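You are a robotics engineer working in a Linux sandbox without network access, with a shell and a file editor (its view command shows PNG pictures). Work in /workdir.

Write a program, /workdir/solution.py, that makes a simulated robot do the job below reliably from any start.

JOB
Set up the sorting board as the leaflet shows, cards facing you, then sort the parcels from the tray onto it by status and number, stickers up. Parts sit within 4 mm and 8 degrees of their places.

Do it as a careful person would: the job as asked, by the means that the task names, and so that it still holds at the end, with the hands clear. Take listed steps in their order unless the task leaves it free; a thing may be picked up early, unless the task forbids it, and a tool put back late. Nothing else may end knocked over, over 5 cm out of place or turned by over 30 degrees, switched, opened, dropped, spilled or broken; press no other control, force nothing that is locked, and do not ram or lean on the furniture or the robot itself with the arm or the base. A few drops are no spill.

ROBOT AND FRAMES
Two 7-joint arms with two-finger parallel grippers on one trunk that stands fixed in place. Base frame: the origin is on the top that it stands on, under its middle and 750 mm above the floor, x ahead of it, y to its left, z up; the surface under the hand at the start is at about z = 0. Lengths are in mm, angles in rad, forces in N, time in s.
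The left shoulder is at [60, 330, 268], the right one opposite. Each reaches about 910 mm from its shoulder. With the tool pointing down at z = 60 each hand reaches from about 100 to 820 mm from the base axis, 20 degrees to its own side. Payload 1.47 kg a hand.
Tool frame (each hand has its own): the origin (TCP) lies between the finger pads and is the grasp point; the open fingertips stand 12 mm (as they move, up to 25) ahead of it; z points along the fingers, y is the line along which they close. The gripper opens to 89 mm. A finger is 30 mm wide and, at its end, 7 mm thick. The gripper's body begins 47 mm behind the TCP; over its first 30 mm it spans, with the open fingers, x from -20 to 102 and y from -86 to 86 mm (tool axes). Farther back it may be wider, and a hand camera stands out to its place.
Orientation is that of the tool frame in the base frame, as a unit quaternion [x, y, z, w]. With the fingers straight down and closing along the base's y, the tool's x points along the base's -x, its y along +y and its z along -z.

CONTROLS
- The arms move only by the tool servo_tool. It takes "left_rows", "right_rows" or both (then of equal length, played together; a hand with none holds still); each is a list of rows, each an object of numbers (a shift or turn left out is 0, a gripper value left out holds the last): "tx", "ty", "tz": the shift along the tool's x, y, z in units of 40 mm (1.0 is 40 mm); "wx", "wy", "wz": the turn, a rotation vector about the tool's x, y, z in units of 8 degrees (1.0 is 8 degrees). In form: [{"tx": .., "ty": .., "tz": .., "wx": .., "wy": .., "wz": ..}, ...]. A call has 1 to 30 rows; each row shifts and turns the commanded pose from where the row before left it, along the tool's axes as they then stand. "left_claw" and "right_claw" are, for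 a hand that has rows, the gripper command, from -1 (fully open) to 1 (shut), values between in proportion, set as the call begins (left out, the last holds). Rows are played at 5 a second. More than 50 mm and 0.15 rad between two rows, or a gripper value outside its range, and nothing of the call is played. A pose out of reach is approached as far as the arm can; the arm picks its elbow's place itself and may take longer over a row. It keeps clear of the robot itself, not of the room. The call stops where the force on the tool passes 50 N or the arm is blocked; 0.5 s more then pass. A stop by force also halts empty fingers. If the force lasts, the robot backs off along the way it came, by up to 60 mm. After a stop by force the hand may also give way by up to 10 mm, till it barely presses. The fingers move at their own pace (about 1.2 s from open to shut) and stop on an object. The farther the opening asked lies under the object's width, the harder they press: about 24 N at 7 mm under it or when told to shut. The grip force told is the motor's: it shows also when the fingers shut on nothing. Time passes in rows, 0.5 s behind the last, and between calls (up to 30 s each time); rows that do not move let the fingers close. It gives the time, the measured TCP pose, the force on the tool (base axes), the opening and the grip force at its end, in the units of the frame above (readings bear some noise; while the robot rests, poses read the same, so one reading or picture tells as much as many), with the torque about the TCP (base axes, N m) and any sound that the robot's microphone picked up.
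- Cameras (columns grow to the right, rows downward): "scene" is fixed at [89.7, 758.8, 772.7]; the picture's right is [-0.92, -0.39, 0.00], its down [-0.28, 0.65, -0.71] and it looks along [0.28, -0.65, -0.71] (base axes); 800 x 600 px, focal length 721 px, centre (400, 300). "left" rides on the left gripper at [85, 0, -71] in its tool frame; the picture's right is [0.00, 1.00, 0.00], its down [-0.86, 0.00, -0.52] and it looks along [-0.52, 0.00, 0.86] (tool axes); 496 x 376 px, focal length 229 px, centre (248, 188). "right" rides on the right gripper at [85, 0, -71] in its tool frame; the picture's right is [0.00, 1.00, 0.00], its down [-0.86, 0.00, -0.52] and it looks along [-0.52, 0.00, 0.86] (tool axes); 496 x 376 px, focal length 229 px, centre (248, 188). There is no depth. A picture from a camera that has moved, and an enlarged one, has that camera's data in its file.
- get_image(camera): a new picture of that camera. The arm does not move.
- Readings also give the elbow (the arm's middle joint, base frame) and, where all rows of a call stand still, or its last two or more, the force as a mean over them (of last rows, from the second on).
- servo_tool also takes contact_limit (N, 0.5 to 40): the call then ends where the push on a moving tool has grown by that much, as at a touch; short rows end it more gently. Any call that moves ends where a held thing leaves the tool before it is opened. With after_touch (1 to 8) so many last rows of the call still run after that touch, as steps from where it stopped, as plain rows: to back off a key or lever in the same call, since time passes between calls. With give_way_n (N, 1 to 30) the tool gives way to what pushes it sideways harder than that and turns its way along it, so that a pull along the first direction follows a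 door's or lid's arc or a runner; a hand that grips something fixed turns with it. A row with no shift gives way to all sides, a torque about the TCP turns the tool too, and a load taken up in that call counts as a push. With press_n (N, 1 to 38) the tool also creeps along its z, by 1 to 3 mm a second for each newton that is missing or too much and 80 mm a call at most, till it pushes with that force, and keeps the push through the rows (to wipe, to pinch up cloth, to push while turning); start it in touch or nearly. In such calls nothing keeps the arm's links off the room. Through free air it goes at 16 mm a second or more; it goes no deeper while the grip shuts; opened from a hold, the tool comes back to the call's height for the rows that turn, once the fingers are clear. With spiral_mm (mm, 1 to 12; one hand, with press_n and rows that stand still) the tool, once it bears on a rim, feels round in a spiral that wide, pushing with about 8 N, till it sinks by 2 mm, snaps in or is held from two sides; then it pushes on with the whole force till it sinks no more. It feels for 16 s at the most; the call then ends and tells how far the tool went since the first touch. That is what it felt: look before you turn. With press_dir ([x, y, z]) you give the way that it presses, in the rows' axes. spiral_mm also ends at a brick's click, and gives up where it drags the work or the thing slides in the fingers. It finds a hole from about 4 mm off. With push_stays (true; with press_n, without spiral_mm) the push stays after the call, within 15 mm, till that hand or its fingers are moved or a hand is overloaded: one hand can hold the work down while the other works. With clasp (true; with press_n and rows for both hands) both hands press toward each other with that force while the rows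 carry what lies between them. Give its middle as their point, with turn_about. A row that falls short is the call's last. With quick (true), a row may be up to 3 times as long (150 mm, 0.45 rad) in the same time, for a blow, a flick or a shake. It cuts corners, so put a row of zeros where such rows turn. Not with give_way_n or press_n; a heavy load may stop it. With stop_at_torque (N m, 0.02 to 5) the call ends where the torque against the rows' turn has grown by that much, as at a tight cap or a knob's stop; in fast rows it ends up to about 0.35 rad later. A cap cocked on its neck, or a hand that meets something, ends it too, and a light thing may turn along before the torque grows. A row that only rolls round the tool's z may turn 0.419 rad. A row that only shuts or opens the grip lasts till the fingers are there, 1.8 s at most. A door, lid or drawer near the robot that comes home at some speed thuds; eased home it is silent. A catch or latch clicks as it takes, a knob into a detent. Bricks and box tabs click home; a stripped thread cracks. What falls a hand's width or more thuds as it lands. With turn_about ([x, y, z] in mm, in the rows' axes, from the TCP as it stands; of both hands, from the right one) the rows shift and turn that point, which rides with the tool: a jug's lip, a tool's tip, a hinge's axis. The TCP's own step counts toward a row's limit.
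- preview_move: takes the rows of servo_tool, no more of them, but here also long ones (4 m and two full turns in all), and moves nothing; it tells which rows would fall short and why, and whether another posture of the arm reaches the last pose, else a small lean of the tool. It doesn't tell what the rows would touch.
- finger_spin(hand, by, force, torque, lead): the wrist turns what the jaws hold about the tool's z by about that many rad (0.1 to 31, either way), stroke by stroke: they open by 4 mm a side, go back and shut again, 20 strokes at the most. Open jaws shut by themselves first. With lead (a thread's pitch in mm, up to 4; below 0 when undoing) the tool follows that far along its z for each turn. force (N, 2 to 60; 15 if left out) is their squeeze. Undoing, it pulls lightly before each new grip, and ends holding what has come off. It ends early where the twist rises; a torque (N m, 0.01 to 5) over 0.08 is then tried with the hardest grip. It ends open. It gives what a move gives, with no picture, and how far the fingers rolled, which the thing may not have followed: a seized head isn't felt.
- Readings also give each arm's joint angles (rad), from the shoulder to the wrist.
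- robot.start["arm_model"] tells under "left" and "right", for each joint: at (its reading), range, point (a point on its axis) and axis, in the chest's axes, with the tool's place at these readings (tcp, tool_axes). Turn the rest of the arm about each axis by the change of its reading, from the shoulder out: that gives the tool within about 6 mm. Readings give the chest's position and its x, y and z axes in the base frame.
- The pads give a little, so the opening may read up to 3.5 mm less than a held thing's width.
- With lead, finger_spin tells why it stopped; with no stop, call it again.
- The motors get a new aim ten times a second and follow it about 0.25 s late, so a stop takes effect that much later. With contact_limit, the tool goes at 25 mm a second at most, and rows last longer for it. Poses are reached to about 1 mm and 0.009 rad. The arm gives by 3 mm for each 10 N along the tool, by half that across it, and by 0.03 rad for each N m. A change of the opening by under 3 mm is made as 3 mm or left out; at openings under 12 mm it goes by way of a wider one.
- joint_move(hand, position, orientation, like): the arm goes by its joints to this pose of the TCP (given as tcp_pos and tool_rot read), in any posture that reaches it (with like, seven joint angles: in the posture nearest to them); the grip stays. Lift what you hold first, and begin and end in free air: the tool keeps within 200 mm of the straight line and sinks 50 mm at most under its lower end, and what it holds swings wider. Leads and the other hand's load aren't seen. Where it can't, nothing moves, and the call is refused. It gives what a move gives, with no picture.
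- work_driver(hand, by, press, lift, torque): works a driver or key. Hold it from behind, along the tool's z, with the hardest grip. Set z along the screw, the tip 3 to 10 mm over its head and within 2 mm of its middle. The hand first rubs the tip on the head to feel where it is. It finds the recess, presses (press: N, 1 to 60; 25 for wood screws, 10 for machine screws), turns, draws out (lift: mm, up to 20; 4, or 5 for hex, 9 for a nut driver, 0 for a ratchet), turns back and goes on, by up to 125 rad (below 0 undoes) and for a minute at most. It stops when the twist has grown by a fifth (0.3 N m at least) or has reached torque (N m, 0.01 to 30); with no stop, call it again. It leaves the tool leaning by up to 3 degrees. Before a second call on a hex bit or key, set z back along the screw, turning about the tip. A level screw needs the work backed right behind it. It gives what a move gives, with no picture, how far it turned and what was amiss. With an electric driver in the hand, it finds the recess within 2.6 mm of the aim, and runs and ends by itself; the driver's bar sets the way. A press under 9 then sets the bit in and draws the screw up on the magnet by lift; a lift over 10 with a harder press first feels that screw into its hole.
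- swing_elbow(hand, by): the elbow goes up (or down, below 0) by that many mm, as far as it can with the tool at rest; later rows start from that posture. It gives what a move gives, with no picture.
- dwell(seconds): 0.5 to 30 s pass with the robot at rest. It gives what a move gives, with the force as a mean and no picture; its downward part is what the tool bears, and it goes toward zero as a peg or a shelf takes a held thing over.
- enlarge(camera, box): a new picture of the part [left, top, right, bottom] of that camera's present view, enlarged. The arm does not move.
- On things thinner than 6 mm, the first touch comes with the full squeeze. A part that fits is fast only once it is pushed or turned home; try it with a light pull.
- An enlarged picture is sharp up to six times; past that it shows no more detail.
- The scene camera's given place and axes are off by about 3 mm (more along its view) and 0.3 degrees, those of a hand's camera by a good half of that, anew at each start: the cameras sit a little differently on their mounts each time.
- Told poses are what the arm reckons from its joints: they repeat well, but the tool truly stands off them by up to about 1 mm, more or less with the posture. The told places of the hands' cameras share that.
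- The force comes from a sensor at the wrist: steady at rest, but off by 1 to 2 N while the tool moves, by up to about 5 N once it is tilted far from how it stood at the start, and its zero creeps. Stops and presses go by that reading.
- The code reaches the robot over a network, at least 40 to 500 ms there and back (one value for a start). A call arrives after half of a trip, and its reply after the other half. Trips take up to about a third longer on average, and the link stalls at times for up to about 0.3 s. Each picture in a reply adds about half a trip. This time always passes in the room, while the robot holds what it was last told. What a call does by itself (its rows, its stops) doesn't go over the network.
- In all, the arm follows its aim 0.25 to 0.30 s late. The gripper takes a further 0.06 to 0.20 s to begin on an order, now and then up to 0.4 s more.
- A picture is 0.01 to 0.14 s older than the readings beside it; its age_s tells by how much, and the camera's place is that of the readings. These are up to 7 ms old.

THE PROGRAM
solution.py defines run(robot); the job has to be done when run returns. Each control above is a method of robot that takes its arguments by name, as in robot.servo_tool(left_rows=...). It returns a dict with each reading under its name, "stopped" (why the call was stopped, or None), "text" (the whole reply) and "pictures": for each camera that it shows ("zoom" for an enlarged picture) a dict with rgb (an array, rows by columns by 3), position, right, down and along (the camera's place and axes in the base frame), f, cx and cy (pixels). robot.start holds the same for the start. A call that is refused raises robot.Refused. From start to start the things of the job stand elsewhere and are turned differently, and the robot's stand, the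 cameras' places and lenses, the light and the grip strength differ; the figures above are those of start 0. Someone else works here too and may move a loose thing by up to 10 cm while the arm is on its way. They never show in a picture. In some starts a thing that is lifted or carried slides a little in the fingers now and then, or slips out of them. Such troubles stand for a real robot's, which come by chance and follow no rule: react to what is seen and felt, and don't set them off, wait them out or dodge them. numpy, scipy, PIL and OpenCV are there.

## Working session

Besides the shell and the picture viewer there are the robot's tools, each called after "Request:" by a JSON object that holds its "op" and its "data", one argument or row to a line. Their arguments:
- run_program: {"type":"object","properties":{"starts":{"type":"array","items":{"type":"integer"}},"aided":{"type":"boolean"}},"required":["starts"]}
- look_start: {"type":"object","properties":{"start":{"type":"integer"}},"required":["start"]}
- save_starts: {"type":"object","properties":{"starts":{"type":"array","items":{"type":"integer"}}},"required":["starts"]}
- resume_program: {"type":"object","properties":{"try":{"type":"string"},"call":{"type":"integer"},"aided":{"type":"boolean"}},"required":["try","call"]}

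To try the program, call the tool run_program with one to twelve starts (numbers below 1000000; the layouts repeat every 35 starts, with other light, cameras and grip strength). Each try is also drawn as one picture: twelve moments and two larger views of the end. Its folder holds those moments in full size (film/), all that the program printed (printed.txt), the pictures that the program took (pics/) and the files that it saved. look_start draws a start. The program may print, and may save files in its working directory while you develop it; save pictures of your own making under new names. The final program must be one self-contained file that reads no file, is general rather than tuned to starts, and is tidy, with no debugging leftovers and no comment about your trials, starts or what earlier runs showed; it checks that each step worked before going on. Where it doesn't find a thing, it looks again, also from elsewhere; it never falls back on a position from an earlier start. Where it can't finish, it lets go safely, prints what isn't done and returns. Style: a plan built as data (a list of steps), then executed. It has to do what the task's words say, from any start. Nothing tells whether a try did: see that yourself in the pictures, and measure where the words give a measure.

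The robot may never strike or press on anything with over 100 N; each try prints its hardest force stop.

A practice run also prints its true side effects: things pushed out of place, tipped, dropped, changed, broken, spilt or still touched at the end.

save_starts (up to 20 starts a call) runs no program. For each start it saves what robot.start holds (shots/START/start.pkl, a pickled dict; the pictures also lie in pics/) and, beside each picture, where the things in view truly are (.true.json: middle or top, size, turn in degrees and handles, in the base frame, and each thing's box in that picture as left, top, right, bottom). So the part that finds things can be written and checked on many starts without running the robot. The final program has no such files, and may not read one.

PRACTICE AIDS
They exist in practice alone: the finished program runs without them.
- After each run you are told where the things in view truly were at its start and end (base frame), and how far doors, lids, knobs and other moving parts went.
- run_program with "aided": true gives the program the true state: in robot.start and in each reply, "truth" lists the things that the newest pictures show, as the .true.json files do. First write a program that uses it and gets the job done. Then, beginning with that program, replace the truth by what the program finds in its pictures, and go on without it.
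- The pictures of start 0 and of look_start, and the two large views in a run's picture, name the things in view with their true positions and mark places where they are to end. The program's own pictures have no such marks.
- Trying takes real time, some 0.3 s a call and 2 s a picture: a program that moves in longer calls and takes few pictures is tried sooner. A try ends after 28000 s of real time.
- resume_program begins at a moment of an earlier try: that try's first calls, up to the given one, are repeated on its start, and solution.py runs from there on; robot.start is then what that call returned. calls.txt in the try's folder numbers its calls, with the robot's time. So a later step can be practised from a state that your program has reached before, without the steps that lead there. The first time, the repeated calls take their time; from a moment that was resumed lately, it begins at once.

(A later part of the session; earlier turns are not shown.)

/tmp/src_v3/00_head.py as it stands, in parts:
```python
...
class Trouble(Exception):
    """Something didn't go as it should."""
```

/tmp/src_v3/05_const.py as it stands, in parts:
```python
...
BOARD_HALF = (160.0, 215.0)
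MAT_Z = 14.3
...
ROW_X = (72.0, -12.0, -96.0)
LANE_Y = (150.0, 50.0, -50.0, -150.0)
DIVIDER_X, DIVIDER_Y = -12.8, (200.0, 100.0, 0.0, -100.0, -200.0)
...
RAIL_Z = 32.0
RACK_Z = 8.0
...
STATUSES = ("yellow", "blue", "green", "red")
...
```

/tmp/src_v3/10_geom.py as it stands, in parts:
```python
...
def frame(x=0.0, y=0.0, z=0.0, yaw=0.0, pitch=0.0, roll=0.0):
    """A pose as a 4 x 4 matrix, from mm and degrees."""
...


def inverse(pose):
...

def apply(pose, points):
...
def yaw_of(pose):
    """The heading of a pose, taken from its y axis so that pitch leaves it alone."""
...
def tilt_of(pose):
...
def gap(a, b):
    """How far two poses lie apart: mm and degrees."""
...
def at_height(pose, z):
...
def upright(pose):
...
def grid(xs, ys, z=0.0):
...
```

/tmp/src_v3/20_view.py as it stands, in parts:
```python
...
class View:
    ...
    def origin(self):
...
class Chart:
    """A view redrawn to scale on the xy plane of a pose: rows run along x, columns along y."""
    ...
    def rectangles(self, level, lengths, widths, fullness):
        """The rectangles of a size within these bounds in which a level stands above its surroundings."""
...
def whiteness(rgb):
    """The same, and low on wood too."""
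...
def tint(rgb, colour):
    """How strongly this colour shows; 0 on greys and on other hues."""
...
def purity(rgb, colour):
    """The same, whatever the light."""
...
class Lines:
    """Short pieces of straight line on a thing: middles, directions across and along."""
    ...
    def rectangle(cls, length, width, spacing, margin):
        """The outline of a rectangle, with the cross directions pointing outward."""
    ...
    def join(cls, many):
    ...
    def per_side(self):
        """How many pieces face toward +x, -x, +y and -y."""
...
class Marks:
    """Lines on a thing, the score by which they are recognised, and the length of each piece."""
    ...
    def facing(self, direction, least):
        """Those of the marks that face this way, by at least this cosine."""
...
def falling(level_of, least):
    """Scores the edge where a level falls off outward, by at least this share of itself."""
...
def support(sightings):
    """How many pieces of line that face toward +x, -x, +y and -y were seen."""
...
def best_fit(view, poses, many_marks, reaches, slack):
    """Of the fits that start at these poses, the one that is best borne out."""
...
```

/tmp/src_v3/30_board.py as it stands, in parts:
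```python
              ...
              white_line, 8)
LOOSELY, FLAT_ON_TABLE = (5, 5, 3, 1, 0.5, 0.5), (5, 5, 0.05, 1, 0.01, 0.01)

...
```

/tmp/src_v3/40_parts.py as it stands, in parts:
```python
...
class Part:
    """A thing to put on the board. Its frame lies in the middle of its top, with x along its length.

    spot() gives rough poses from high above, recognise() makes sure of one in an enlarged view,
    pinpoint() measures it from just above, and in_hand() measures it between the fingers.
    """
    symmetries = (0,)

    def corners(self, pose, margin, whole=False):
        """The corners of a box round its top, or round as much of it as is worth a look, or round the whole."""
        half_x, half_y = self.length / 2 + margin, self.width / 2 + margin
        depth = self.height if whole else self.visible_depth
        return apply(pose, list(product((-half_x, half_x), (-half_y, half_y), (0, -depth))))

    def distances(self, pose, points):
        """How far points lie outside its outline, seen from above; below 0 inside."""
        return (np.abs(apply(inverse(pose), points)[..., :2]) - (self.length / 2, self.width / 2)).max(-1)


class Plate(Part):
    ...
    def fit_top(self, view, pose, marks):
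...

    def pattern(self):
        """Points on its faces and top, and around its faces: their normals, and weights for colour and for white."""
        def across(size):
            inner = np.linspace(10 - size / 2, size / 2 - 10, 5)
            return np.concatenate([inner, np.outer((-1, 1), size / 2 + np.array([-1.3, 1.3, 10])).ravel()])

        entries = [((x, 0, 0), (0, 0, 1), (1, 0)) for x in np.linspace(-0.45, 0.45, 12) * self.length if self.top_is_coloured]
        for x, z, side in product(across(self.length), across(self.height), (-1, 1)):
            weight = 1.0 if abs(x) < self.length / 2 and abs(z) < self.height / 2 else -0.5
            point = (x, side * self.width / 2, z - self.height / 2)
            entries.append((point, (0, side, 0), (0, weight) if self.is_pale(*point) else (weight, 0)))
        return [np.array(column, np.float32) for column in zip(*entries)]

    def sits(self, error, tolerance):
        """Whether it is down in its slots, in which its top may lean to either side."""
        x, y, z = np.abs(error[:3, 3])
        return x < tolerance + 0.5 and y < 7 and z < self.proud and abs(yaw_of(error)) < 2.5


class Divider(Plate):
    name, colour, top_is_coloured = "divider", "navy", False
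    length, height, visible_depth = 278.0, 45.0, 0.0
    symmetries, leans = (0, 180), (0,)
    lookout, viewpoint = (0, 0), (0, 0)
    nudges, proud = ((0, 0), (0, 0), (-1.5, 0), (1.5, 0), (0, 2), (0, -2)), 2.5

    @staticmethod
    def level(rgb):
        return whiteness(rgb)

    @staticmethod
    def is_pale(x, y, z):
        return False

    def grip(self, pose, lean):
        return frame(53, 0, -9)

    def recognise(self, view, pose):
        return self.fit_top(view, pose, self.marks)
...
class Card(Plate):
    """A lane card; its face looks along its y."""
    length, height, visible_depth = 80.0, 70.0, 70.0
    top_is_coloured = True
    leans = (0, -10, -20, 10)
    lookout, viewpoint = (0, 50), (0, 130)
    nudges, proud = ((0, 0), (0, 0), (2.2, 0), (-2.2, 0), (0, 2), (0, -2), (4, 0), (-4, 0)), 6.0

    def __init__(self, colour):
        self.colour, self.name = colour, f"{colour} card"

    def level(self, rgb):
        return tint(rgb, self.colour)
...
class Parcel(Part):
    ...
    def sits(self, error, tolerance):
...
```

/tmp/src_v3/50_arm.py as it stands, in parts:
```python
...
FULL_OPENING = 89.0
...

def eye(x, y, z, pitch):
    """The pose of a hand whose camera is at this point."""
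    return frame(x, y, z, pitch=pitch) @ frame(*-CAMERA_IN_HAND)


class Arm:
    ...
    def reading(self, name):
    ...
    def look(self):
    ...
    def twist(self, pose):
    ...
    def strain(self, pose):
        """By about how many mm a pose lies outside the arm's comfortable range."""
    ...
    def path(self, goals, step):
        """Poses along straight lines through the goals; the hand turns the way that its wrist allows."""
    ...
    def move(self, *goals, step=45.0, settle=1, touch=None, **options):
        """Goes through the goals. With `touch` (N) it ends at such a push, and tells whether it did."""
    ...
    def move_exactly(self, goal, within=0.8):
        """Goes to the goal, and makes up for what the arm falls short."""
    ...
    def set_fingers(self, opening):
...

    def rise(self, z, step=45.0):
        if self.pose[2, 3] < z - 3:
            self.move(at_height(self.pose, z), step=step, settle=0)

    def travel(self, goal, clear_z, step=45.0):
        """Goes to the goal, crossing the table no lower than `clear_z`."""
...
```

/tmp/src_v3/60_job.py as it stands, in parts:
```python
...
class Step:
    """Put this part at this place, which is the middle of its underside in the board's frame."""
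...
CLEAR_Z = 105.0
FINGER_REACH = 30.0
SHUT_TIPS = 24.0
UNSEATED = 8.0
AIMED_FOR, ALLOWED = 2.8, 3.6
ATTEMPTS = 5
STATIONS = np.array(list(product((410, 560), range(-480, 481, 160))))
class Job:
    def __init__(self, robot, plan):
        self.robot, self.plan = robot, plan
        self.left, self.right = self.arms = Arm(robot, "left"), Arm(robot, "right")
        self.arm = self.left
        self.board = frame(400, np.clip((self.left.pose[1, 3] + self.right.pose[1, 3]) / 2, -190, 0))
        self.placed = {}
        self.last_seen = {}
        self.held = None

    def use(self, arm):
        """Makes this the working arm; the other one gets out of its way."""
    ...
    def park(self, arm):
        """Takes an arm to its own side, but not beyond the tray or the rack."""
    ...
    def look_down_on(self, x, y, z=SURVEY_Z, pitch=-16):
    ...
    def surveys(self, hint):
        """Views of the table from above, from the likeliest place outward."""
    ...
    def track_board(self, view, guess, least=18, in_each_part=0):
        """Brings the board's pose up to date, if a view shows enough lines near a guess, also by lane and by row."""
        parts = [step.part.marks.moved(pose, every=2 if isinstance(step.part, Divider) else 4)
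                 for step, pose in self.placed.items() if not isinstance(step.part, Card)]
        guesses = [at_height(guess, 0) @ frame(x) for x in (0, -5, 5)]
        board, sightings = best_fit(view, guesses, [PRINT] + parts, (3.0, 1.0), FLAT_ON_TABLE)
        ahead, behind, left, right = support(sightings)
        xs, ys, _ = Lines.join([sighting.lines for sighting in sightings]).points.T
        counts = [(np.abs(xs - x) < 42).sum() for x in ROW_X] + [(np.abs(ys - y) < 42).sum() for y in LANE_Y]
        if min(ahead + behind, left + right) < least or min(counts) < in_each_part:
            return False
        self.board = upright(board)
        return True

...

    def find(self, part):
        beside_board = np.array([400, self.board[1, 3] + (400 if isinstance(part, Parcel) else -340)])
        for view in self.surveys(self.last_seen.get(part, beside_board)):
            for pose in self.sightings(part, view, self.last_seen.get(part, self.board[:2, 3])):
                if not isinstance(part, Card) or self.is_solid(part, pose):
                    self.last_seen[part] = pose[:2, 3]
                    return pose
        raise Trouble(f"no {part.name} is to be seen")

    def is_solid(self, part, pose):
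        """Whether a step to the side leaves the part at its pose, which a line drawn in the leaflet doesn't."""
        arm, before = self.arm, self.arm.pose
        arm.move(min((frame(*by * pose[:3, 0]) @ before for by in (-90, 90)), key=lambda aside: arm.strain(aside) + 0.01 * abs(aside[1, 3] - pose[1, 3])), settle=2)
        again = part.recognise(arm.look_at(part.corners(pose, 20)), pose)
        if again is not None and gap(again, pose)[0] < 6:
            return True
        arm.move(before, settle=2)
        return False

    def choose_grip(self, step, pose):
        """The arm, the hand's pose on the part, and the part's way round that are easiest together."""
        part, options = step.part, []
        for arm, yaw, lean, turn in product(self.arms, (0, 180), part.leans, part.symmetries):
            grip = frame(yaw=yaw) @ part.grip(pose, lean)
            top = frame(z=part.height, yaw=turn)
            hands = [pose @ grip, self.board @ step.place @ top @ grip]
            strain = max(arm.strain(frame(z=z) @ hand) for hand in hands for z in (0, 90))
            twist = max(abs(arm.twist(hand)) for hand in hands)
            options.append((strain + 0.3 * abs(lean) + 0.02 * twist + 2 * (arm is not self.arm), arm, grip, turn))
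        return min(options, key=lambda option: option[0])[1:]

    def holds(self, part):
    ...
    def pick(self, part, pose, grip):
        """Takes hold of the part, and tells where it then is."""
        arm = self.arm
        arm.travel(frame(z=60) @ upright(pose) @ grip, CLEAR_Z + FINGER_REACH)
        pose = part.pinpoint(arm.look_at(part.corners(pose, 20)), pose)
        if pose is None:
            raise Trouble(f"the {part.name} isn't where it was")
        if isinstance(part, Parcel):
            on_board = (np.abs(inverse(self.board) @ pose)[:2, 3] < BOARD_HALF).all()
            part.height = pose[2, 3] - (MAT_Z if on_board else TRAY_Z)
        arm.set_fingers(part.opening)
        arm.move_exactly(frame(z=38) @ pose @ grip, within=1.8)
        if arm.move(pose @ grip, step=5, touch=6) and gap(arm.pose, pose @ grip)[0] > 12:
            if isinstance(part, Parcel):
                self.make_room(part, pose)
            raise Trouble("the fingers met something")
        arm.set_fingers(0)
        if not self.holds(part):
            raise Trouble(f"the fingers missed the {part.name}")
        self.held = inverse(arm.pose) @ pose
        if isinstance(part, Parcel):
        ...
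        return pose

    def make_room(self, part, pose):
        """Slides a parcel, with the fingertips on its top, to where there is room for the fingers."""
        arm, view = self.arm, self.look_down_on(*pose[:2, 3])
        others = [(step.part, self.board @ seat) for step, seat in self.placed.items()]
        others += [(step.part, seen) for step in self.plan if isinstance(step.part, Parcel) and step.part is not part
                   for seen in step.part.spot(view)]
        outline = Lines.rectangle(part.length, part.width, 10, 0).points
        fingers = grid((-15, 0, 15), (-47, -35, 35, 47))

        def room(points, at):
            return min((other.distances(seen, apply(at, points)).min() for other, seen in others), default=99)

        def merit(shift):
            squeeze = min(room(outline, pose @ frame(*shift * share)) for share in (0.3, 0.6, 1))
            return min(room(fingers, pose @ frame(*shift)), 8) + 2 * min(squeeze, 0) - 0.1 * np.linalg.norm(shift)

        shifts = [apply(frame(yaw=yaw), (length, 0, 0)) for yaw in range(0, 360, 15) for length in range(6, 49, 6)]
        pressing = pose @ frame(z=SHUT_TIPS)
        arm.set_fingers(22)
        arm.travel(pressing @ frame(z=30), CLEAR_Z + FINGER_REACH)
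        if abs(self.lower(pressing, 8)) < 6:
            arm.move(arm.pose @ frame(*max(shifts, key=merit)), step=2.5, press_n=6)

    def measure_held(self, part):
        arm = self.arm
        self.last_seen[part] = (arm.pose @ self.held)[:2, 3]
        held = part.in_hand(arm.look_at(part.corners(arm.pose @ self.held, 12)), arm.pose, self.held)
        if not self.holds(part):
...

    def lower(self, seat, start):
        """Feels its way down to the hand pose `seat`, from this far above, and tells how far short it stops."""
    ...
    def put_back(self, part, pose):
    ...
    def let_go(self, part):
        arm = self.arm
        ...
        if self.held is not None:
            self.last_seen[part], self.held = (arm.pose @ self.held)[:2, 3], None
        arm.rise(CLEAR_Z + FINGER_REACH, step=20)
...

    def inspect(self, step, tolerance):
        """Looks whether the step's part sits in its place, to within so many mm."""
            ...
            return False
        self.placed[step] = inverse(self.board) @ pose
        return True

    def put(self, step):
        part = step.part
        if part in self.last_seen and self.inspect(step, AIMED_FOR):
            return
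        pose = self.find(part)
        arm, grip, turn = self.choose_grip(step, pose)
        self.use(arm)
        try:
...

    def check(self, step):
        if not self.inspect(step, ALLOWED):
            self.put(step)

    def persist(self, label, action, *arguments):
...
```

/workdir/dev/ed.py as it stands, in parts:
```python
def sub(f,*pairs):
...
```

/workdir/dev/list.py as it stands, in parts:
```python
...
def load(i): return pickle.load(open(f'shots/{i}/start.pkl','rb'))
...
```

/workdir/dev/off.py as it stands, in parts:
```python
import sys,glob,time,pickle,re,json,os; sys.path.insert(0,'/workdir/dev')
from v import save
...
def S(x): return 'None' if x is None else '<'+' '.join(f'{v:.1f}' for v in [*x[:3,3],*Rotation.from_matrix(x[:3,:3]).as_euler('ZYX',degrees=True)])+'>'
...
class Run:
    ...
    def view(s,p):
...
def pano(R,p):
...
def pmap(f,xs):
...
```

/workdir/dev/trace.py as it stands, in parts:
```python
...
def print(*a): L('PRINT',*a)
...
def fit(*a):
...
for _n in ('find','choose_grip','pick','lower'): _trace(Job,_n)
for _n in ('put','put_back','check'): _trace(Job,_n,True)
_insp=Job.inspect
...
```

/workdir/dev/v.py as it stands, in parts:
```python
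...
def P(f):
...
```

```bash
cd /workdir && python3 - <<'E'
import pickle,glob
d=pickle.load(open(sorted(glob.glob('shots/*/start.pkl'))[0],'rb'))
print(d['arm_model']['left']['range'])
E
cat > dev/src/45_fallen.py <<'E'


class Fallen(Part):
    """A plate that lies on its side, which is then its top. Crosswise, its x runs along the plate's height."""
    visible_depth, release = 0.0, 10.0
    symmetries, leans = (0, 180), (0,)

    def __init__(self, plate, crosswise=False):
        self.plate, self.crosswise, self.name = plate, crosswise, f"fallen {plate.name}"
        self.length, self.width = (plate.height, plate.length) if crosswise else (plate.length, plate.height)
        self.height, self.offset = plate.width, min(self.length / 2 - 15, 53)
        self.opening, self.held_widths = self.width + 9, (self.width - 5, self.width + 3)

    def grip(self, pose, lean):
        return frame(0 if self.crosswise else self.offset, 0, tip_length(self.width) - self.height)

    def spot(self, view):
        chart = Chart(view, frame(*view.origin[:2], 25), 380, 260, 1.0)
        levels = tint(chart.rgb, self.plate.colour), cv2.morphologyEx(whiteness(chart.rgb), cv2.MORPH_OPEN, np.ones((7, 7)))
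        lengths, widths = np.outer((self.length, self.width), (0.65, 1.15))
        return [pose for level in levels for pose in chart.rectangles(level, lengths, widths, 0.8)]

    def fit_side(self, view, guesses, reaches):
        """Its pose, whether the coloured side or a white one is up."""
        outline = Lines.rectangle(self.length, self.width, 4 + self.length / 50, 5)
        for level in (lambda rgb: tint(rgb, self.plate.colour), whiteness):
            pose, sightings = best_fit(view, guesses, [Marks(outline, falling(level, 0.2), 4)], reaches, FREELY)
            if (support(sightings) >= 0.55 * outline.per_side()).all() and 0 < pose[2, 3] < 75 and tilt_of(pose) < 60:
                return pose
        return None

    def recognise(self, view, pose):
        tilts = ((0, 0), (-35, 0), (35, 0), (0, -35), (0, 35))
        return self.fit_side(view, [pose @ frame(0, 0, 0, yaw, *tilt) for yaw in (0, 90) for tilt in tilts], (12, 4, 1.5))

    def pinpoint(self, view, pose):
        return self.fit_side(view, [pose], (6, 1.5))

    def in_hand(self, view, hand, held):
        return held
E
cat > /tmp/e.py <<'E'
import sys; sys.path.insert(0,'/workdir/dev')
from ed import sub
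import re
p='/workdir/dev/src/40_parts.py'; s=open(p).read()
a=s.index('    def pattern(self):'); b=s.index('    def sits(self, error, tolerance):\n        """Whether it is down')
s=s[:a]+s[b:]; open(p,'w').write(s)
sub('40_parts.py',
'''    name, colour, top_is_coloured = "divider", "navy", False''','''    name, colour = "divider", "navy"''',
'''    @staticmethod
    def is_pale(x, y, z):
        return False

''','',
'''    top_is_coloured = True
''','',
'''    @staticmethod
    def is_pale(x, y, z):
        return y < 0 or (abs(x) < 36 and -50 < z < -4)

''','',
'''    def corners(self, pose, margin, whole=False):
        """The corners of a box round its top, or round as much of it as is worth a look, or round the whole."""
        half_x, half_y = self.length / 2 + margin, self.width / 2 + margin
        depth = self.height if whole else self.visible_depth
        return apply(pose, list(product((-half_x, half_x), (-half_y, half_y), (0, -depth))))
''','''    def corners(self, pose, margin):
        """The corners of a box round as much of it as is worth a look."""
        half_x, half_y = self.length / 2 + margin, self.width / 2 + margin
        return apply(pose, list(product((-half_x, half_x), (-half_y, half_y), (0, -self.visible_depth))))
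''')
sub('30_board.py','LOOSELY, FLAT_ON_TABLE = (5, 5, 3, 1, 0.5, 0.5), (5, 5, 0.05, 1, 0.01, 0.01)','FREELY, LOOSELY, FLAT_ON_TABLE = (8, 8, 15, 5, 10, 10), (5, 5, 3, 1, 0.5, 0.5), (5, 5, 0.05, 1, 0.01, 0.01)')
E
python3 /tmp/e.py
cat > dev/t3.py <<'E'
from off import *
R=Run('017_start23')
A=[pano(R,p) for p in range(25,45,2)]
R2=Run('013_start7'); C=[pano(R2,p) for p in (21,24,26)]
jobs=[(Card(c),i,A[i]) for c in STATUSES for i in range(10)]+[(Divider(),i,v) for i,v in enumerate(C+A)]
def go(i):
    t=time.time(); P,k,v=jobs[i]; F=Fallen(P); r=F.spot(v); t1=time.time()-t
    return f'{P.name} {k} {t1:.2f} '+'; '.join(f'{np.round(p[:2,3])} {S(F.recognise(v,p))}' for p in r)+f' {time.time()-t:.1f}s'
for l in pmap(go,range(len(jobs))): print(l)
E
cd dev && python3 t3.py
```

```text
[[-3.05433, 3.05433], [-2.02458, 2.05949], [-3.05433, 3.05433], [-0.05236, 3.15905], [-3.05433, 3.05433], [-1.65806, 3.10669], [-3.05433, 3.05433]]
yellow card 0 0.32 [420. 148.] <420.1 148.4 19.7 87.1 -1.2 -0.2>; [245. 297.] None; [427. 146.] <420.1 148.4 19.7 87.1 -1.2 -0.2>; [241. 285.] None; [431.  49.] None; [404. -50.] None 9.9s
yellow card 1 0.33 [357. 295.] None; [422. 148.] <420.5 149.1 19.6 87.0 -1.4 0.2>; [428. 147.] <420.5 149.1 19.6 87.0 -1.4 0.3>; [425. 280.] None; [433.  54.] None; [405. -49.] None 9.4s
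yellow card 2 0.29 [465. 296.] None; [466. 371.] None; [357. 294.] None; [356. 374.] None; [248. 377.] None; [245. 299.] None; [419. 149.] <419.1 148.5 18.8 87.0 0.2 0.5>; [426. 148.] <419.1 148.5 18.8 87.0 0.1 0.5>; [494. 301.] None; [243. 395.] None; [29. 33.] None; [430.  50.] None; [318. 316.] None 23.7s
yellow card 3 0.27 [415. 147.] None; [249. 290.] None; [421. 146.] None; [-85. -82.] None; [ -4. -24.] None; [349. 142.] None; [401. -49.] None 13.4s
yellow card 4 0.30 [421. 149.] None; [432.  47.] None; [481. 135.] None; [405. -55.] <404.7 -45.0 21.0 92.2 -0.5 0.7> 6.0s
yellow card 5 0.22 [ 329. -342.] None 1.3s
yellow card 6 0.21 [  84. -320.] None; [ 332. -341.] None; [409. -66.] None 4.5s
yellow card 7 0.19 [-20.  40.] None; [ 455. -288.] None; [108.  10.] None; [405. -55.] <405.8 -46.8 21.7 92.3 0.3 0.7> 6.7s
yellow card 8 0.21 [ 325. -339.] None; [414. -60.] None 3.0s
yellow card 9 0.24 [ 464. -502.] None; [ 465. -485.] None; [ 291. -547.] None; [ 330. -346.] None 8.6s
blue card 0 0.24 [292. -41.] <287.2 -29.1 42.7 176.5 -2.1 -6.4>; [293.  57.] None; [291. 155.] None; [424.  54.] <424.4 54.4 20.5 92.1 -0.6 0.8>; [357. 152.] None; [359.  54.] None; [427. 146.] None; [241. 285.] None; [431.  49.] <424.4 54.3 20.2 92.1 -0.6 0.5>; [404. -50.] None 20.3s
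blue card 1 0.29 [287.  58.] None; [426.  55.] <425.0 55.2 21.0 92.4 0.6 -1.8>; [428. 147.] None; [425. 280.] None; [433.  54.] <425.0 55.2 21.1 92.4 0.4 -1.9>; [405. -49.] None 11.3s
blue card 2 0.23 [293.  60.] <279.3 59.6 11.8 177.7 0.7 0.7>; [356. 156.] None; [297. 157.] None; [424.  51.] None; [426. 148.] None; [494. 301.] None; [243. 395.] None; [29. 33.] None; [430.  50.] None; [318. 316.] None 18.5s
blue card 3 0.21 [340. -40.] None; [281.  56.] None; [277. -41.] <276.3 -40.9 8.9 177.3 -0.6 7.1>; [354. 151.] None; [296. 154.] None; [415.  53.] None; [-17. -23.] None; [421. 146.] None; [-85. -82.] None; [ -4. -24.] None; [349. 142.] None; [401. -49.] None 19.1s
blue card 4 0.18 [348. -46.] None; [ 430. -148.] <433.2 -137.6 40.8 178.3 2.3 -6.7>; [291.  54.] None; [280. -44.] None; [ 286. -142.] <273.4 -138.2 15.9 178.4 2.6 3.6>; [358. 149.] None; [ 357. -145.] <356.9 -144.0 9.2 177.4 -0.3 7.1>; [291. 152.] <295.2 140.8 41.9 178.6 -2.8 7.4>; [425.  52.] <425.3 53.6 20.6 92.0 0.5 0.7>; [432.  47.] <425.3 53.6 20.6 91.9 0.5 0.6>; [481. 135.] None; [405. -55.] <404.7 -45.0 21.0 92.2 -0.5 0.7> 13.6s
blue card 5 0.15 [ 434. -156.] <439.0 -160.0 16.2 176.5 4.1 3.8>; [ 359. -153.] <360.1 -165.1 44.9 177.6 -1.5 -7.1>; [ 280. -149.] <282.3 -161.7 46.9 176.8 2.5 -4.3>; [ 329. -342.] None 3.9s
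blue card 6 0.15 [286. -52.] None; [ 281. -148.] <292.1 -161.8 50.0 176.9 1.7 -1.5>; [ 437. -154.] <439.4 -168.0 45.0 -3.5 -4.3 8.0>; [ 362. -152.] <368.9 -165.3 49.4 176.8 2.1 -2.8>; [ 332. -341.] None; [409. -66.] None 7.4s
blue card 7 0.17 [-20.  39.] None; [348. -50.] None; [286.  50.] None; [289. -48.] None; [ 432. -152.] None; [ 357. -149.] None; [ 283. -145.] None; [426.  36.] None; [-20.  40.] None; [ 455. -288.] None; [108.  10.] None; [405. -55.] <405.8 -46.8 21.7 92.3 0.3 0.7> 14.8s
blue card 8 0.16 [454. -57.] None; [280. -53.] None; [ 431. -154.] <441.2 -157.1 11.1 177.0 2.6 -0.1>; [ 356. -151.] <342.8 -163.7 51.7 178.0 -2.8 -2.0>; [ 276. -147.] <273.1 -159.9 48.9 177.9 -2.9 -2.9>; [ 325. -339.] None; [414. -60.] None 8.2s
blue card 9 0.14 [ 330. -346.] None 1.0s
green card 0 0.11 [427. 146.] None; [241. 285.] None; [431.  49.] None; [404. -50.] None 3.6s
green card 1 0.13 [428. 147.] None; [425. 280.] None; [433.  54.] None; [405. -49.] None 3.7s
green card 2 0.13 [426. 148.] None; [494. 301.] None; [243. 395.] None; [29. 33.] None; [430.  50.] None; [318. 316.] None 5.9s
green card 3 0.13 [421. 146.] None; [-85. -82.] None; [ -4. -24.] None; [349. 142.] None; [401. -49.] None 4.5s
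green card 4 0.13 [432.  47.] None; [481. 135.] None; [405. -55.] <404.7 -45.0 21.0 92.2 -0.5 0.7> 2.5s
green card 5 0.11 [ 329. -342.] None 0.9s
green card 6 0.11 [ 332. -341.] None; [409. -66.] None 1.8s
green card 7 0.13 [-20.  40.] None; [ 455. -288.] None; [108.  10.] None; [405. -55.] <405.8 -46.8 21.7 92.3 0.3 0.7> 3.8s
green card 8 0.11 [ 325. -339.] None; [414. -60.] None 1.9s
green card 9 0.12 [ 330. -346.] None 1.0s
red card 0 0.17 [245. 296.] None; [419. 147.] <419.6 147.7 26.4 87.1 0.2 2.6>; [427. 146.] <419.6 147.7 26.4 87.1 0.2 2.6>; [241. 285.] None; [431.  49.] None; [404. -50.] None 6.2s
red card 1 0.20 [358. 293.] None; [422. 148.] <421.4 148.2 25.5 86.8 -0.6 -1.1>; [509. -67.] None; [428. 147.] <421.4 148.2 25.5 86.8 -0.5 -1.1>; [425. 280.] None; [433.  54.] None; [405. -49.] None 7.8s
red card 2 0.20 [466. 296.] None; [467. 371.] None; [356. 295.] None; [356. 374.] None; [244. 298.] None; [419. 149.] <418.6 149.3 23.8 87.2 -0.2 -0.7>; [151.  77.] None; [426. 148.] <418.6 149.3 23.8 87.2 -0.2 -0.6>; [494. 301.] None; [243. 395.] None; [29. 33.] None; [430.  50.] None; [318. 316.] None 16.3s
red card 3 0.16 [413. 147.] None; [248. 290.] None; [421. 146.] None; [-85. -82.] None; [ -4. -24.] None; [349. 142.] None; [401. -49.] None 9.3s
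red card 4 0.17 [425. 149.] None; [432.  47.] None; [481. 135.] None; [405. -55.] <404.7 -45.0 21.0 92.2 -0.5 0.7> 4.3s
red card 5 0.20 [ 324. -338.] <323.7 -342.4 5.8 57.3 0.5 -1.7>; [ 329. -342.] <323.7 -342.4 6.0 57.4 0.1 -1.4> 1.3s
red card 6 0.21 [  94. -414.] None; [ 327. -337.] <323.0 -340.5 9.5 57.3 -0.6 0.9>; [ 332. -341.] <323.0 -340.6 9.3 57.3 -0.7 1.0>; [409. -66.] None 4.2s
red card 7 0.18 [ 457. -287.] None; [-20.  40.] None; [ 455. -288.] None; [108.  10.] None; [405. -55.] <405.8 -46.8 21.7 92.3 0.3 0.7> 7.6s
red card 8 0.20 [ 320. -336.] <325.1 -340.8 5.4 57.4 0.0 -0.4>; [ 325. -339.] <325.1 -340.8 5.4 57.4 -0.2 -0.4>; [414. -60.] None 3.1s
red card 9 0.19 [ 324. -342.] <324.0 -342.1 8.6 57.3 -2.0 -3.3>; [ 330. -346.] <324.0 -342.1 8.8 57.3 -2.2 -3.8> 1.3s
divider 0 0.14 [ 303. -106.] <306.4 -106.7 23.6 1.0 3.9 1.9>; [ 320. -106.] None; [466. -74.] None; [ 321. -158.] None; [-41.  83.] None 6.0s
divider 1 0.14 [ 304. -106.] <306.1 -106.7 22.6 1.0 3.9 3.5>; [ 331. -106.] <306.2 -106.7 22.5 1.0 4.0 3.4>; [ 541. -190.] None 2.7s
divider 2 0.16 [ 304. -106.] <306.4 -106.4 20.7 1.0 5.2 -1.3>; [ 343. -105.] None; [ 543. -205.] None 3.3s
divider 3 0.16  0.2s
divider 4 0.16 [ 403. -103.] None 2.5s
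divider 5 0.16  0.2s
divider 6 0.18 [-86. 166.] None 1.9s
divider 7 0.23 [359. -91.] None 2.9s
divider 8 0.20  0.2s
divider 9 0.19 [ 504. -345.] None; [ 585. -159.] None; [375. -65.] None 7.4s
divider 10 0.24 [ 357. -158.] None 3.1s
divider 11 0.21 [ 356. -159.] None 3.0s
divider 12 0.19  0.2s
```

```bash
cd /workdir && cat > dev/t4.py <<'E'
from off import *
R=Run('017_start23')
A=[pano(R,p) for p in range(25,45,2)]
R2=Run('013_start7'); C=[pano(R2,p) for p in (21,24,26)]
jobs=[(Card(c),i,A[i]) for c in STATUSES for i in (0,2,4,6,9)]+[(Divider(),i,v) for i,v in enumerate(C+A[6:8])]
for P,k,v in jobs:
    F=Fallen(P); o=[]
    for p in F.spot(v):
        rgb=Chart(v,p,.45*F.length,.45*F.width,2).rgb
        o.append(f'{p[0,3]:.0f},{p[1,3]:.0f}: {np.percentile(purity(rgb,P.colour),90):.2f} {np.percentile(purity(rgb,P.colour),35):.2f} {np.median(np.ptp(rgb,axis=2)/(rgb.max(2)+1)):.2f} {np.percentile(whiteness(rgb),35)/np.percentile(whiteness(v.rgb),99):.2f}')
    print(P.name,k,'|'.join(o))
E
cd dev && python3 t4.py
```

```text
yellow card 0 420,148: 0.70 0.32 0.37 0.15|245,297: 0.34 0.00 0.32 0.12|427,146: 0.68 0.31 0.37 0.18|241,285: 0.34 0.00 0.37 0.16|431,49: 0.00 0.00 0.35 0.30|404,-50: 0.00 0.00 0.03 0.73
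yellow card 2 465,296: 0.38 0.00 0.35 0.18|466,371: 0.30 0.00 0.30 0.20|357,294: 0.18 0.00 0.27 0.27|356,374: 0.30 0.00 0.21 0.27|248,377: 0.33 0.00 0.21 0.24|245,299: 0.35 0.00 0.33 0.21|419,149: 0.74 0.32 0.38 0.13|426,148: 0.71 0.31 0.37 0.15|494,301: 0.39 0.00 0.41 0.14|243,395: 0.27 0.00 0.20 0.35|29,33: 0.38 0.10 0.22 0.13|430,50: 0.00 0.00 0.35 0.25|318,316: 0.13 0.00 0.40 0.26
yellow card 4 421,149: 0.68 0.31 0.37 0.17|432,47: 0.00 0.00 0.35 0.32|481,135: 0.26 0.00 0.09 0.23|405,-55: 0.00 0.00 0.03 0.82
yellow card 6 84,-320: 0.06 0.03 0.08 0.54|332,-341: 0.02 0.00 0.27 0.40|409,-66: 0.00 0.00 0.03 0.77
yellow card 9 464,-502: 0.43 0.32 0.58 0.04|465,-485: 0.43 0.33 0.57 0.05|291,-547: 0.39 0.32 0.47 0.07|330,-346: 0.02 0.00 0.28 0.44
blue card 0 292,-41: 0.11 0.06 0.10 0.34|293,57: 0.11 0.07 0.11 0.38|291,155: 0.12 0.07 0.11 0.34|424,54: 0.62 0.28 0.38 0.27|357,152: 0.12 0.06 0.10 0.42|359,54: 0.18 0.08 0.12 0.37|427,146: 0.00 0.00 0.37 0.18|241,285: 0.51 0.00 0.37 0.16|431,49: 0.60 0.27 0.35 0.30|404,-50: 0.03 0.01 0.03 0.73
blue card 2 293,60: 0.12 0.06 0.11 0.31|356,156: 0.13 0.06 0.11 0.33|297,157: 0.14 0.08 0.13 0.27|424,51: 0.66 0.28 0.37 0.22|426,148: 0.00 0.00 0.37 0.15|494,301: 0.55 0.00 0.41 0.14|243,395: 0.25 0.00 0.20 0.35|29,33: 0.00 0.00 0.22 0.13|430,50: 0.61 0.28 0.35 0.25|318,316: 0.45 0.29 0.40 0.26
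blue card 4 348,-46: 0.11 0.04 0.10 0.41|430,-148: 0.12 0.06 0.11 0.40|291,54: 0.10 0.06 0.10 0.44|280,-44: 0.10 0.05 0.09 0.42|286,-142: 0.11 0.07 0.11 0.41|358,149: 0.11 0.04 0.10 0.47|357,-145: 0.12 0.07 0.12 0.40|291,152: 0.13 0.06 0.11 0.40|425,52: 0.62 0.28 0.38 0.29|432,47: 0.59 0.27 0.35 0.32|481,135: 0.08 0.00 0.09 0.23|405,-55: 0.04 0.02 0.03 0.82
blue card 6 286,-52: 0.09 0.03 0.08 0.41|281,-148: 0.10 0.06 0.10 0.45|437,-154: 0.12 0.07 0.11 0.41|362,-152: 0.11 0.07 0.11 0.44|332,-341: 0.00 0.00 0.27 0.40|409,-66: 0.07 0.01 0.03 0.77
blue card 9 330,-346: 0.00 0.00 0.28 0.44
green card 0 427,146: 0.00 0.00 0.37 0.18|241,285: 0.00 0.00 0.37 0.16|431,49: 0.00 0.00 0.35 0.30|404,-50: 0.00 0.00 0.03 0.73
green card 2 426,148: 0.00 0.00 0.37 0.15|494,301: 0.00 0.00 0.41 0.14|243,395: 0.17 0.00 0.20 0.35|29,33: 0.00 0.00 0.22 0.13|430,50: 0.00 0.00 0.35 0.25|318,316: 0.00 0.00 0.40 0.26
green card 4 432,47: 0.00 0.00 0.35 0.32|481,135: 0.00 0.00 0.09 0.23|405,-55: 0.00 0.00 0.03 0.82
green card 6 332,-341: 0.00 0.00 0.27 0.40|409,-66: 0.00 0.00 0.03 0.77
green card 9 330,-346: 0.00 0.00 0.28 0.44
red card 0 245,296: 0.11 0.00 0.33 0.13|419,147: 0.05 0.00 0.37 0.15|427,146: 0.05 0.00 0.37 0.18|241,285: 0.10 0.00 0.37 0.16|431,49: 0.00 0.00 0.35 0.30|404,-50: 0.00 0.00 0.03 0.73
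red card 2 466,296: 0.08 0.00 0.35 0.18|467,371: 0.12 0.00 0.30 0.19|356,295: 0.29 0.00 0.27 0.28|356,374: 0.10 0.00 0.22 0.25|244,298: 0.09 0.00 0.33 0.21|419,149: 0.05 0.00 0.38 0.13|151,77: 0.12 0.09 0.52 0.13|426,148: 0.05 0.00 0.37 0.15|494,301: 0.08 0.00 0.41 0.14|243,395: 0.10 0.00 0.20 0.35|29,33: 0.10 0.04 0.22 0.13|430,50: 0.00 0.00 0.35 0.25|318,316: 0.25 0.00 0.40 0.26
red card 4 425,149: 0.05 0.00 0.37 0.17|432,47: 0.00 0.00 0.35 0.32|481,135: 0.12 0.00 0.09 0.23|405,-55: 0.00 0.00 0.03 0.82
red card 6 94,-414: 0.10 0.08 0.49 0.14|327,-337: 0.64 0.25 0.27 0.38|332,-341: 0.63 0.25 0.27 0.40|409,-66: 0.00 0.00 0.03 0.77
red card 9 324,-342: 0.66 0.25 0.27 0.36|330,-346: 0.65 0.25 0.28 0.44
divider 0 303,-106: 0.62 0.59 0.73 0.17|320,-106: 0.62 0.59 0.73 0.17|466,-74: 0.00 0.00 0.45 0.11|321,-158: 0.02 0.00 0.11 0.48|-41,83: 0.00 0.00 0.06 0.70
divider 1 304,-106: 0.60 0.57 0.70 0.16|331,-106: 0.59 0.57 0.70 0.16|541,-190: 0.00 0.00 0.50 0.14
divider 2 304,-106: 0.59 0.56 0.69 0.16|343,-105: 0.59 0.55 0.69 0.17|543,-205: 0.00 0.00 0.50 0.15
divider 3 504,-345: 0.00 0.00 0.43 0.09|585,-159: 0.00 0.00 0.05 0.29|375,-65: 0.08 0.02 0.05 0.45
divider 4 357,-158: 0.10 0.05 0.11 0.43
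```

```bash
cd /workdir && cat > dev/src/45_fallen.py <<'E'


class Fallen(Part):
    """A plate that lies on its side, which is then its top. Crosswise, its x runs along the plate's height."""
    visible_depth, release = 0.0, 10.0
    symmetries, leans = (0, 180), (0,)

    def __init__(self, plate, crosswise=False):
        self.plate, self.crosswise, self.name = plate, crosswise, f"fallen {plate.name}"
        self.length, self.width = (plate.height, plate.length) if crosswise else (plate.length, plate.height)
        self.height, self.offset = plate.width, 0 if crosswise else min(self.length / 2 - 16, 53)
        self.opening, self.held_widths = self.width + 9, (self.width - 5, self.width + 3)

    def grip(self, pose, lean):
        return frame(self.offset, 0, tip_length(self.opening) - self.height - 2)

    def face_level(self, rgb):
        return tint(rgb, self.plate.colour)

    def level_at(self, view, pose):
        """What the side at this pose stands out by: the face's colour, a card's white back, or None."""
        rgb = Chart(view, pose, 0.45 * self.length, 0.45 * self.width, 2.0).rgb
        if (np.percentile(purity(rgb, self.plate.colour), (35, 90)) > (0.15, 0.45)).all():
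            return self.face_level
        grey = np.median(np.ptp(rgb, axis=2) / (rgb.max(2) + 1)) < 0.13
        bright = np.percentile(whiteness(rgb), 35) > 0.55 * np.percentile(whiteness(view.rgb), 99)
        return whiteness if grey and bright and isinstance(self.plate, Card) else None

    def spot(self, view):
        chart = Chart(view, frame(*view.origin[:2], 25), 380, 260, 1.0)
        white = cv2.morphologyEx(whiteness(chart.rgb), cv2.MORPH_OPEN, np.ones((7, 7)))
        lengths, widths = np.outer((self.length, self.width), (0.6, 1.2))
        return [pose for level in (self.face_level(chart.rgb), white)
                for pose in chart.rectangles(level, lengths, widths, 0.8) if self.level_at(view, pose)]

    def fit_side(self, view, guesses, reaches):
        level = self.level_at(view, guesses[0])
        if level is None:
            return None
        outline = Lines.rectangle(self.length, self.width, 4 + self.length / 50, 5)
        pose, sightings = best_fit(view, guesses, [Marks(outline, falling(level, 0.2), 4)], reaches, FREELY)
        whole = (support(sightings) >= 0.55 * outline.per_side()).all() and self.level_at(view, pose)
        return pose if whole and 0 < pose[2, 3] < 75 and tilt_of(pose) < 65 else None

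    def recognise(self, view, pose):
        tilts = (0, 0), (-35, 0), (35, 0), (0, -35), (0, 35)
        guesses = [pose @ frame(0, 0, 0, yaw, *tilt) for yaw in (0, 90) for tilt in tilts]
        return self.fit_side(view, guesses, (12, 4, 1.5))

    def pinpoint(self, view, pose):
        return self.fit_side(view, [pose], (6, 1.5))

    def in_hand(self, view, hand, held):
        return frame(held[0, 3], 0, held[2, 3], yaw=180 * (held[1, 1] < 0))


class Rail(Part):
    """A rail of the board, which only ever is in the way."""

    def __init__(self, near, far):
        self.length, self.width, self.place = far - near, 2 * BOARD_HALF[1], frame((near + far) / 2, 0, RAIL_Z)


RAILS = Rail(-160, -140), Rail(115, 160)
E
cat > /tmp/e.py <<'E'
import sys; sys.path.insert(0,'/workdir/dev')
from ed import sub
sub('40_parts.py',
'''        """How far points lie outside its outline, seen from above; below 0 inside."""
        return (np.abs(apply(inverse(pose), points)[..., :2]) - (self.length / 2, self.width / 2)).max(-1)
''','''        """How far points lie beside or above it; below 0 inside."""
        x, y, z = np.moveaxis(apply(inverse(pose), points), -1, 0)
        return np.max([np.abs(x) - self.length / 2, np.abs(y) - self.width / 2, z], axis=0)
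''',
'''    def pinpoint(self, view, pose):
        marks = self.marks.facing((np.sign(apply(inverse(pose), view.origin)[0]), 0, 0), -0.5)
        pose, sightings = fit(view, pose, [marks], ((12, 6), 1.0), (8, 8, 0.05, 3, 0.02, 0.02))
        ahead, behind, left, right = support(sightings)
        return pose if ahead + behind >= 2 and left + right >= 16 else None

''','',
'''    def pinpoint(self, view, pose):
        return self.fit_top(view, pose, self.marks)

''','',
'''    def sits(self, error, tolerance):
        """Whether it is down in its slots, in which its top may lean to either side."""
        x, y, z = np.abs(error[:3, 3])
        return x < tolerance + 0.5 and y < 7 and z < self.proud and abs(yaw_of(error)) < 2.5
''','''    def pinpoint(self, view, pose):
        """Goes by the sides and the nearer end."""
        marks = self.marks.facing((np.sign(apply(inverse(pose), view.origin)[0]), 0, 0), -0.5)
        pose, sightings = fit(view, pose, [marks], ((12, 6), 1.0), (8, 8, 0, 3, 0, 0))
        ahead, behind, left, right = support(sightings)
        return pose if ahead + behind >= 2 and left + right >= 16 else None

    def sits(self, error, tolerance):
        """Whether it is down in its slots, in which its top may lean to either side."""
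        x, y, z = error[:3, 3]
        return abs(x) < tolerance + 0.5 and abs(y) < 7 and -7 < z < self.proud and abs(yaw_of(error)) < 2.5
''')
sub('50_arm.py','''

def eye(''','''

def tip_length(opening):
    """How far the fingertips stand ahead of the TCP; they swing on links of 52 mm."""
    return np.sqrt(52 ** 2 - (opening / 2 - 10) ** 2) - 27


def hand_points(opening):
    """Points in the fingertips, in the links above them, and on the underside of the gripper's body."""
    def pair(thickness, z):
        return grid(range(-16, 17, 4), np.outer((-1, 1), opening / 2 + np.arange(0, thickness + 1, 4)).ravel(), z)

    groups = pair(8, 8 - tip_length(opening)), pair(20, 20), grid(range(-20, 103, 4), (-86, 0, 86), 47)
    return np.concatenate([group.reshape(-1, 3) for group in groups])


def eye(''',
'''    def rise(self''','''    def back_off(self, release, distance):
        """Opens the fingers by so much and draws them back along their length."""
        self.set_fingers(self.reading("gripper_width") + release)
        self.move(self.pose @ frame(z=distance), step=20)
        self.set_fingers(FULL_OPENING)

    def rise(self''')
sub('60_job.py',
'''SHUT_TIPS = 24.0
''','''MEETING = frame(350, 0, 220)
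''','ATTEMPTS = 5','ATTEMPTS = 8',
'''        self.last_seen = {}
''','''        self.first_seen = {}
        self.last_seen = None
''',
'''        self.board = upright(board)
        return True''','''        self.board = upright(at_height(board, 0))
        return True''',
'''    def find(self, part):
        beside_board = np.array([400, self.board[1, 3] + (400 if isinstance(part, Parcel) else -340)])
        for view in self.surveys(self.last_seen.get(part, beside_board)):
            for pose in self.sightings(part, view, self.last_seen.get(part, self.board[:2, 3])):
                if not isinstance(part, Card) or self.is_solid(part, pose):
                    self.last_seen[part] = pose[:2, 3]
                    return pose
        raise Trouble(f"no {part.name} is to be seen")
''','''    def find(self, part):
        """The part in the guise in which it is seen, upright or fallen, and its pose."""
        guises = [part, Fallen(part)] if isinstance(part, Plate) else [part]
        hint, near = (400, self.board[1, 3] + (400 if isinstance(part, Parcel) else -340)), self.board[:2, 3]
        if self.last_seen is not None:
            guises, hint, near = guises[::-1], self.last_seen, self.last_seen
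        for view in self.surveys(hint):
            for guise in guises:
                for pose in self.sightings(guise, view, near):
                    if not isinstance(guise, Card) or self.is_solid(guise, pose):
                        self.first_seen.setdefault(part, pose)
                        self.last_seen = pose[:2, 3]
                        return guise, pose
        raise Trouble(f"no {part.name} is to be seen")
''',
'''        arm.move(min((frame(*by * pose[:3, 0]) @ before for by in (-90, 90)), key=lambda aside: arm.strain(aside) + 0.01 * abs(aside[1, 3] - pose[1, 3])), settle=2)
''','''        asides = [frame(*by * pose[:3, 0]) @ before for by in (-90, 90)]
        arm.move(min(asides, key=lambda aside: arm.strain(aside) + 0.01 * abs(aside[1, 3] - pose[1, 3])), settle=2)
''',
'''    def choose_grip(self, step, pose):
        """The arm, the hand's pose on the part, and the part's way round that are easiest together."""
''','''    def obstacles(self):
        things = [(rail, rail.place) for rail in RAILS] + [(step.part, pose) for step, pose in self.placed.items()]
        return [(thing, self.board @ pose) for thing, pose in things]

    def choose_grip(self, step, pose):
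        """The least effort, and the arm, the hand's pose on the part and the part's way round that it takes."""
''',
'''            options.append((strain + 0.3 * abs(lean) + 0.02 * twist + 2 * (arm is not self.arm), arm, grip, turn))
        return min(options, key=lambda option: option[0])[1:]
''','''            effort = strain + 0.3 * abs(lean) + 0.02 * twist + 2 * (arm is not self.arm)
            points = apply(hands[0], hand_points(part.opening))
            effort += sum((thing.distances(at, points) < 2).sum() for thing, at in self.obstacles())
            options.append((effort, arm, grip, turn))
        return min(options, key=lambda option: option[0])
''',
'''frame(z=60) @ upright(pose) @ grip''','''pose @ frame(z=60) @ grip''',
'''        arm.move_exactly(frame(z=38) @ pose @ grip, within=1.8)
        if arm.move(pose @ grip, step=5, touch=6) and gap(arm.pose, pose @ grip)[0] > 12:
            if isinstance(part, Parcel):
                self.make_room(part, pose)
            raise Trouble("the fingers met something")
''','''        arm.move_exactly(pose @ frame(z=part.approach) @ grip, within=1.8)
        if arm.move(pose @ grip, step=part.pace, touch=6):
            if gap(arm.pose, pose @ grip)[0] > 12:
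                if not isinstance(part, Plate):
                    self.make_room(part, pose, grip)
                raise Trouble("the fingers met something")
            arm.move(arm.pose @ frame(z=tip_length(part.width) - tip_length(part.opening)))
''',
'''    def make_room(self, part, pose):
        """Slides a parcel, with the fingertips on its top, to where there is room for the fingers."""
        arm, view = self.arm, self.look_down_on(*pose[:2, 3])
        others = [(step.part, self.board @ seat) for step, seat in self.placed.items()]
        others += [(step.part, seen) for step in self.plan if isinstance(step.part, Parcel) and step.part is not part
                   for seen in step.part.spot(view)]
        outline = Lines.rectangle(part.length, part.width, 10, 0).points
        fingers = grid((-15, 0, 15), (-47, -35, 35, 47))

        def room(points, at):
            return min((other.distances(seen, apply(at, points)).min() for other, seen in others), default=99)

        def merit(shift):
            squeeze = min(room(outline, pose @ frame(*shift * share)) for share in (0.3, 0.6, 1))
            return min(room(fingers, pose @ frame(*shift)), 8) + 2 * min(squeeze, 0) - 0.1 * np.linalg.norm(shift)

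        shifts = [apply(frame(yaw=yaw), (length, 0, 0)) for yaw in range(0, 360, 15) for length in range(6, 49, 6)]
        pressing = pose @ frame(z=SHUT_TIPS)
        arm.set_fingers(22)
        arm.travel(pressing @ frame(z=30), CLEAR_Z + FINGER_REACH)
        if abs(self.lower(pressing, 8)) < 6:
            arm.move(arm.pose @ frame(*max(shifts, key=merit)), step=2.5, press_n=6)
''','''    def make_room(self, part, pose, grip):
        """Slides a part, with the fingertips on its top, to where there is room for the fingers."""
        arm, view = self.arm, self.look_down_on(*pose[:2, 3])
        others = self.obstacles() + [(step.part, seen) for step in self.plan if step not in self.placed
                                     for seen in step.part.spot(view) if gap(seen, pose)[0] > 25]
        outline = apply(pose @ frame(z=-part.height), Lines.rectangle(part.length, part.width, 3, 0).points)
        sides = np.outer((-1, 1), part.opening / 2 + np.arange(3, 16, 4)).ravel()
        fingers = apply(pose, grid(grip[0, 3] + np.arange(-15, 16, 3), sides, -part.height))

        def room(points):
            return min(other.distances(seen, points).min() for other, seen in others)

        def merit(shift):
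            squeeze = min(room(outline + shift * share) for share in (0.3, 0.6, 1))
            return min(room(fingers + shift), 8) + 2 * min(squeeze, 0) - 0.1 * np.linalg.norm(shift)

        shifts = [apply(frame(yaw=yaw), (length, 0, 0)) for yaw in range(0, 360, 15) for length in range(6, 49, 6)]
        pressing = frame(*pose[:3, 3], yaw=yaw_of(pose @ grip)) @ frame(z=tip_length(0))
        arm.set_fingers(22)
        arm.travel(pressing @ frame(z=30), CLEAR_Z + FINGER_REACH)
        if abs(self.lower(pressing, 8)) < 6 + tilt_of(pose) / 2:
            arm.move(frame(*max(shifts, key=merit)) @ arm.pose, step=2.5, press_n=6)
''',
'''        self.last_seen[part] = (arm.pose @ self.held)[:2, 3]
''','''        self.last_seen = (arm.pose @ self.held)[:2, 3]
''',
'self.last_seen[part], self.held =','self.last_seen, self.held =',
'''    def inspect(self, step, tolerance):''','''    def hand_over(self, fallen):
        """Has the other hand take a fallen plate by its top edge, whichever that is; tells whether it did."""
        giver, plate = self.arm, fallen.plate
        taker = self.left if giver is self.right else self.right
        giver.rise(MEETING[2, 3], step=20)
        for turn in (0, 180):
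            offered = MEETING @ frame(roll=-45 * giver.sign) @ frame(z=fallen.height / 2, yaw=turn)
            giver.move(offered @ inverse(self.held), step=20)
            self.measure_held(fallen)
            top = MEETING @ frame(roll=-45 * taker.sign) @ frame(z=plate.height / 2, yaw=turn + 180 - yaw_of(self.held))
            self.arm = taker
            try:
                self.pick(plate, top, frame(fallen.offset, 0, -8))
            except Trouble:
                taker.back_off(plate.release, 80)
                self.use(giver)
            else:
                giver.back_off(fallen.release, 120)
                self.park(giver)
                return True
        return False

    def waiting_place(self, part):
        """Where a plate can be stood, or a fallen one laid, for a moment: in the board's frame, like a place."""
        plate = part.plate if isinstance(part, Fallen) else part
        lane = min(LANE_Y, key=lambda y: abs(apply(self.board, (0, y, 0))[1]) + 0.1 * abs(y))
        if isinstance(plate, Divider):
            return frame(DIVIDER_X, lane, RAIL_Z)
        if part is plate:
            return frame(ROW_X[1], lane, MAT_Z, yaw=90)
        rack = np.median([pose for seen, pose in self.first_seen.items() if isinstance(seen, Divider)], axis=0)
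        return inverse(self.board) @ frame(*rack[:2, 3], RACK_Z)

    def stand_up(self, fallen, pose):
        """Stands a fallen plate on the board; a card that can be had only by its ends is laid in the open first."""
        ways = [(fallen, pose)]
        if fallen.length < FULL_OPENING:
            ways.append((Fallen(fallen.plate, crosswise=True), pose @ frame(yaw=90)))
        options = [(*self.choose_grip(Step(part.name, part, self.waiting_place(part)), at), part, at) for part, at in ways]
        _, arm, grip, _, part, pose = min(options, key=lambda option: option[0] + 10 * option[4].crosswise)
        self.use(arm)
        try:
            self.pick(part, pose, grip)
            if not part.crosswise and self.hand_over(part):
                part = part.plate
            tops = [self.board @ self.waiting_place(part) @ frame(z=part.height, yaw=yaw) for yaw in (0, 180)]
            self.put_back(part, min(tops, key=lambda top: abs(self.arm.twist(top @ inverse(self.held)))))
        finally:
            self.let_go(part)

    def inspect(self, step, tolerance):''',
'''        self.placed[step] = inverse(self.board) @ pose
''','''        self.placed[step], self.last_seen = inverse(self.board) @ pose, None
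''',
'''        if part in self.last_seen and self.inspect(step, AIMED_FOR):
            return
        pose = self.find(part)
        arm, grip, turn = self.choose_grip(step, pose)
''','''        if self.last_seen is not None and self.inspect(step, AIMED_FOR):
            return
        guise, pose = self.find(part)
        if guise is not part:
            self.stand_up(guise, pose)
            raise Trouble("it had fallen over")
        _, arm, grip, turn = self.choose_grip(step, pose)
''',
'''        if not self.inspect(step, ALLOWED):
''','''        if not self.inspect(step, ALLOWED):
            self.last_seen = (self.board @ step.place)[:2, 3]
''')
sub('40_parts.py','''    symmetries = (0,)

''','''    symmetries = (0,)
    approach, pace = 38.0, 5.0

''')
sub('45_fallen.py','''    symmetries, leans = (0, 180), (0,)
''','''    symmetries, leans = (0, 180), (0,)
    approach, pace = 55.0, 2.5
''')
E
python3 /tmp/e.py
cat > dev/r.py <<'E'
def _pre(self): self.last_seen=np.array([320.,-52.])
RES=dict(mounts=[(.3,.5,.9,.1,.1,-.1),(-.7,.1,-.2,0,-.1,.1)],board=(335.4,-186.2,0,-.2),arm=1,placed=[],do=[0],pre=_pre)
E
sed -i "s/for _n in ('put','put_back','check'): _trace(Job,_n,True)/for _n in ('put','put_back','check','stand_up','hand_over','make_room'): _trace(Job,_n,True)/" dev/trace.py
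dev/mk.sh dev/trace.py dev/res.py dev/r.py
```

```text
1356 solution.py
```

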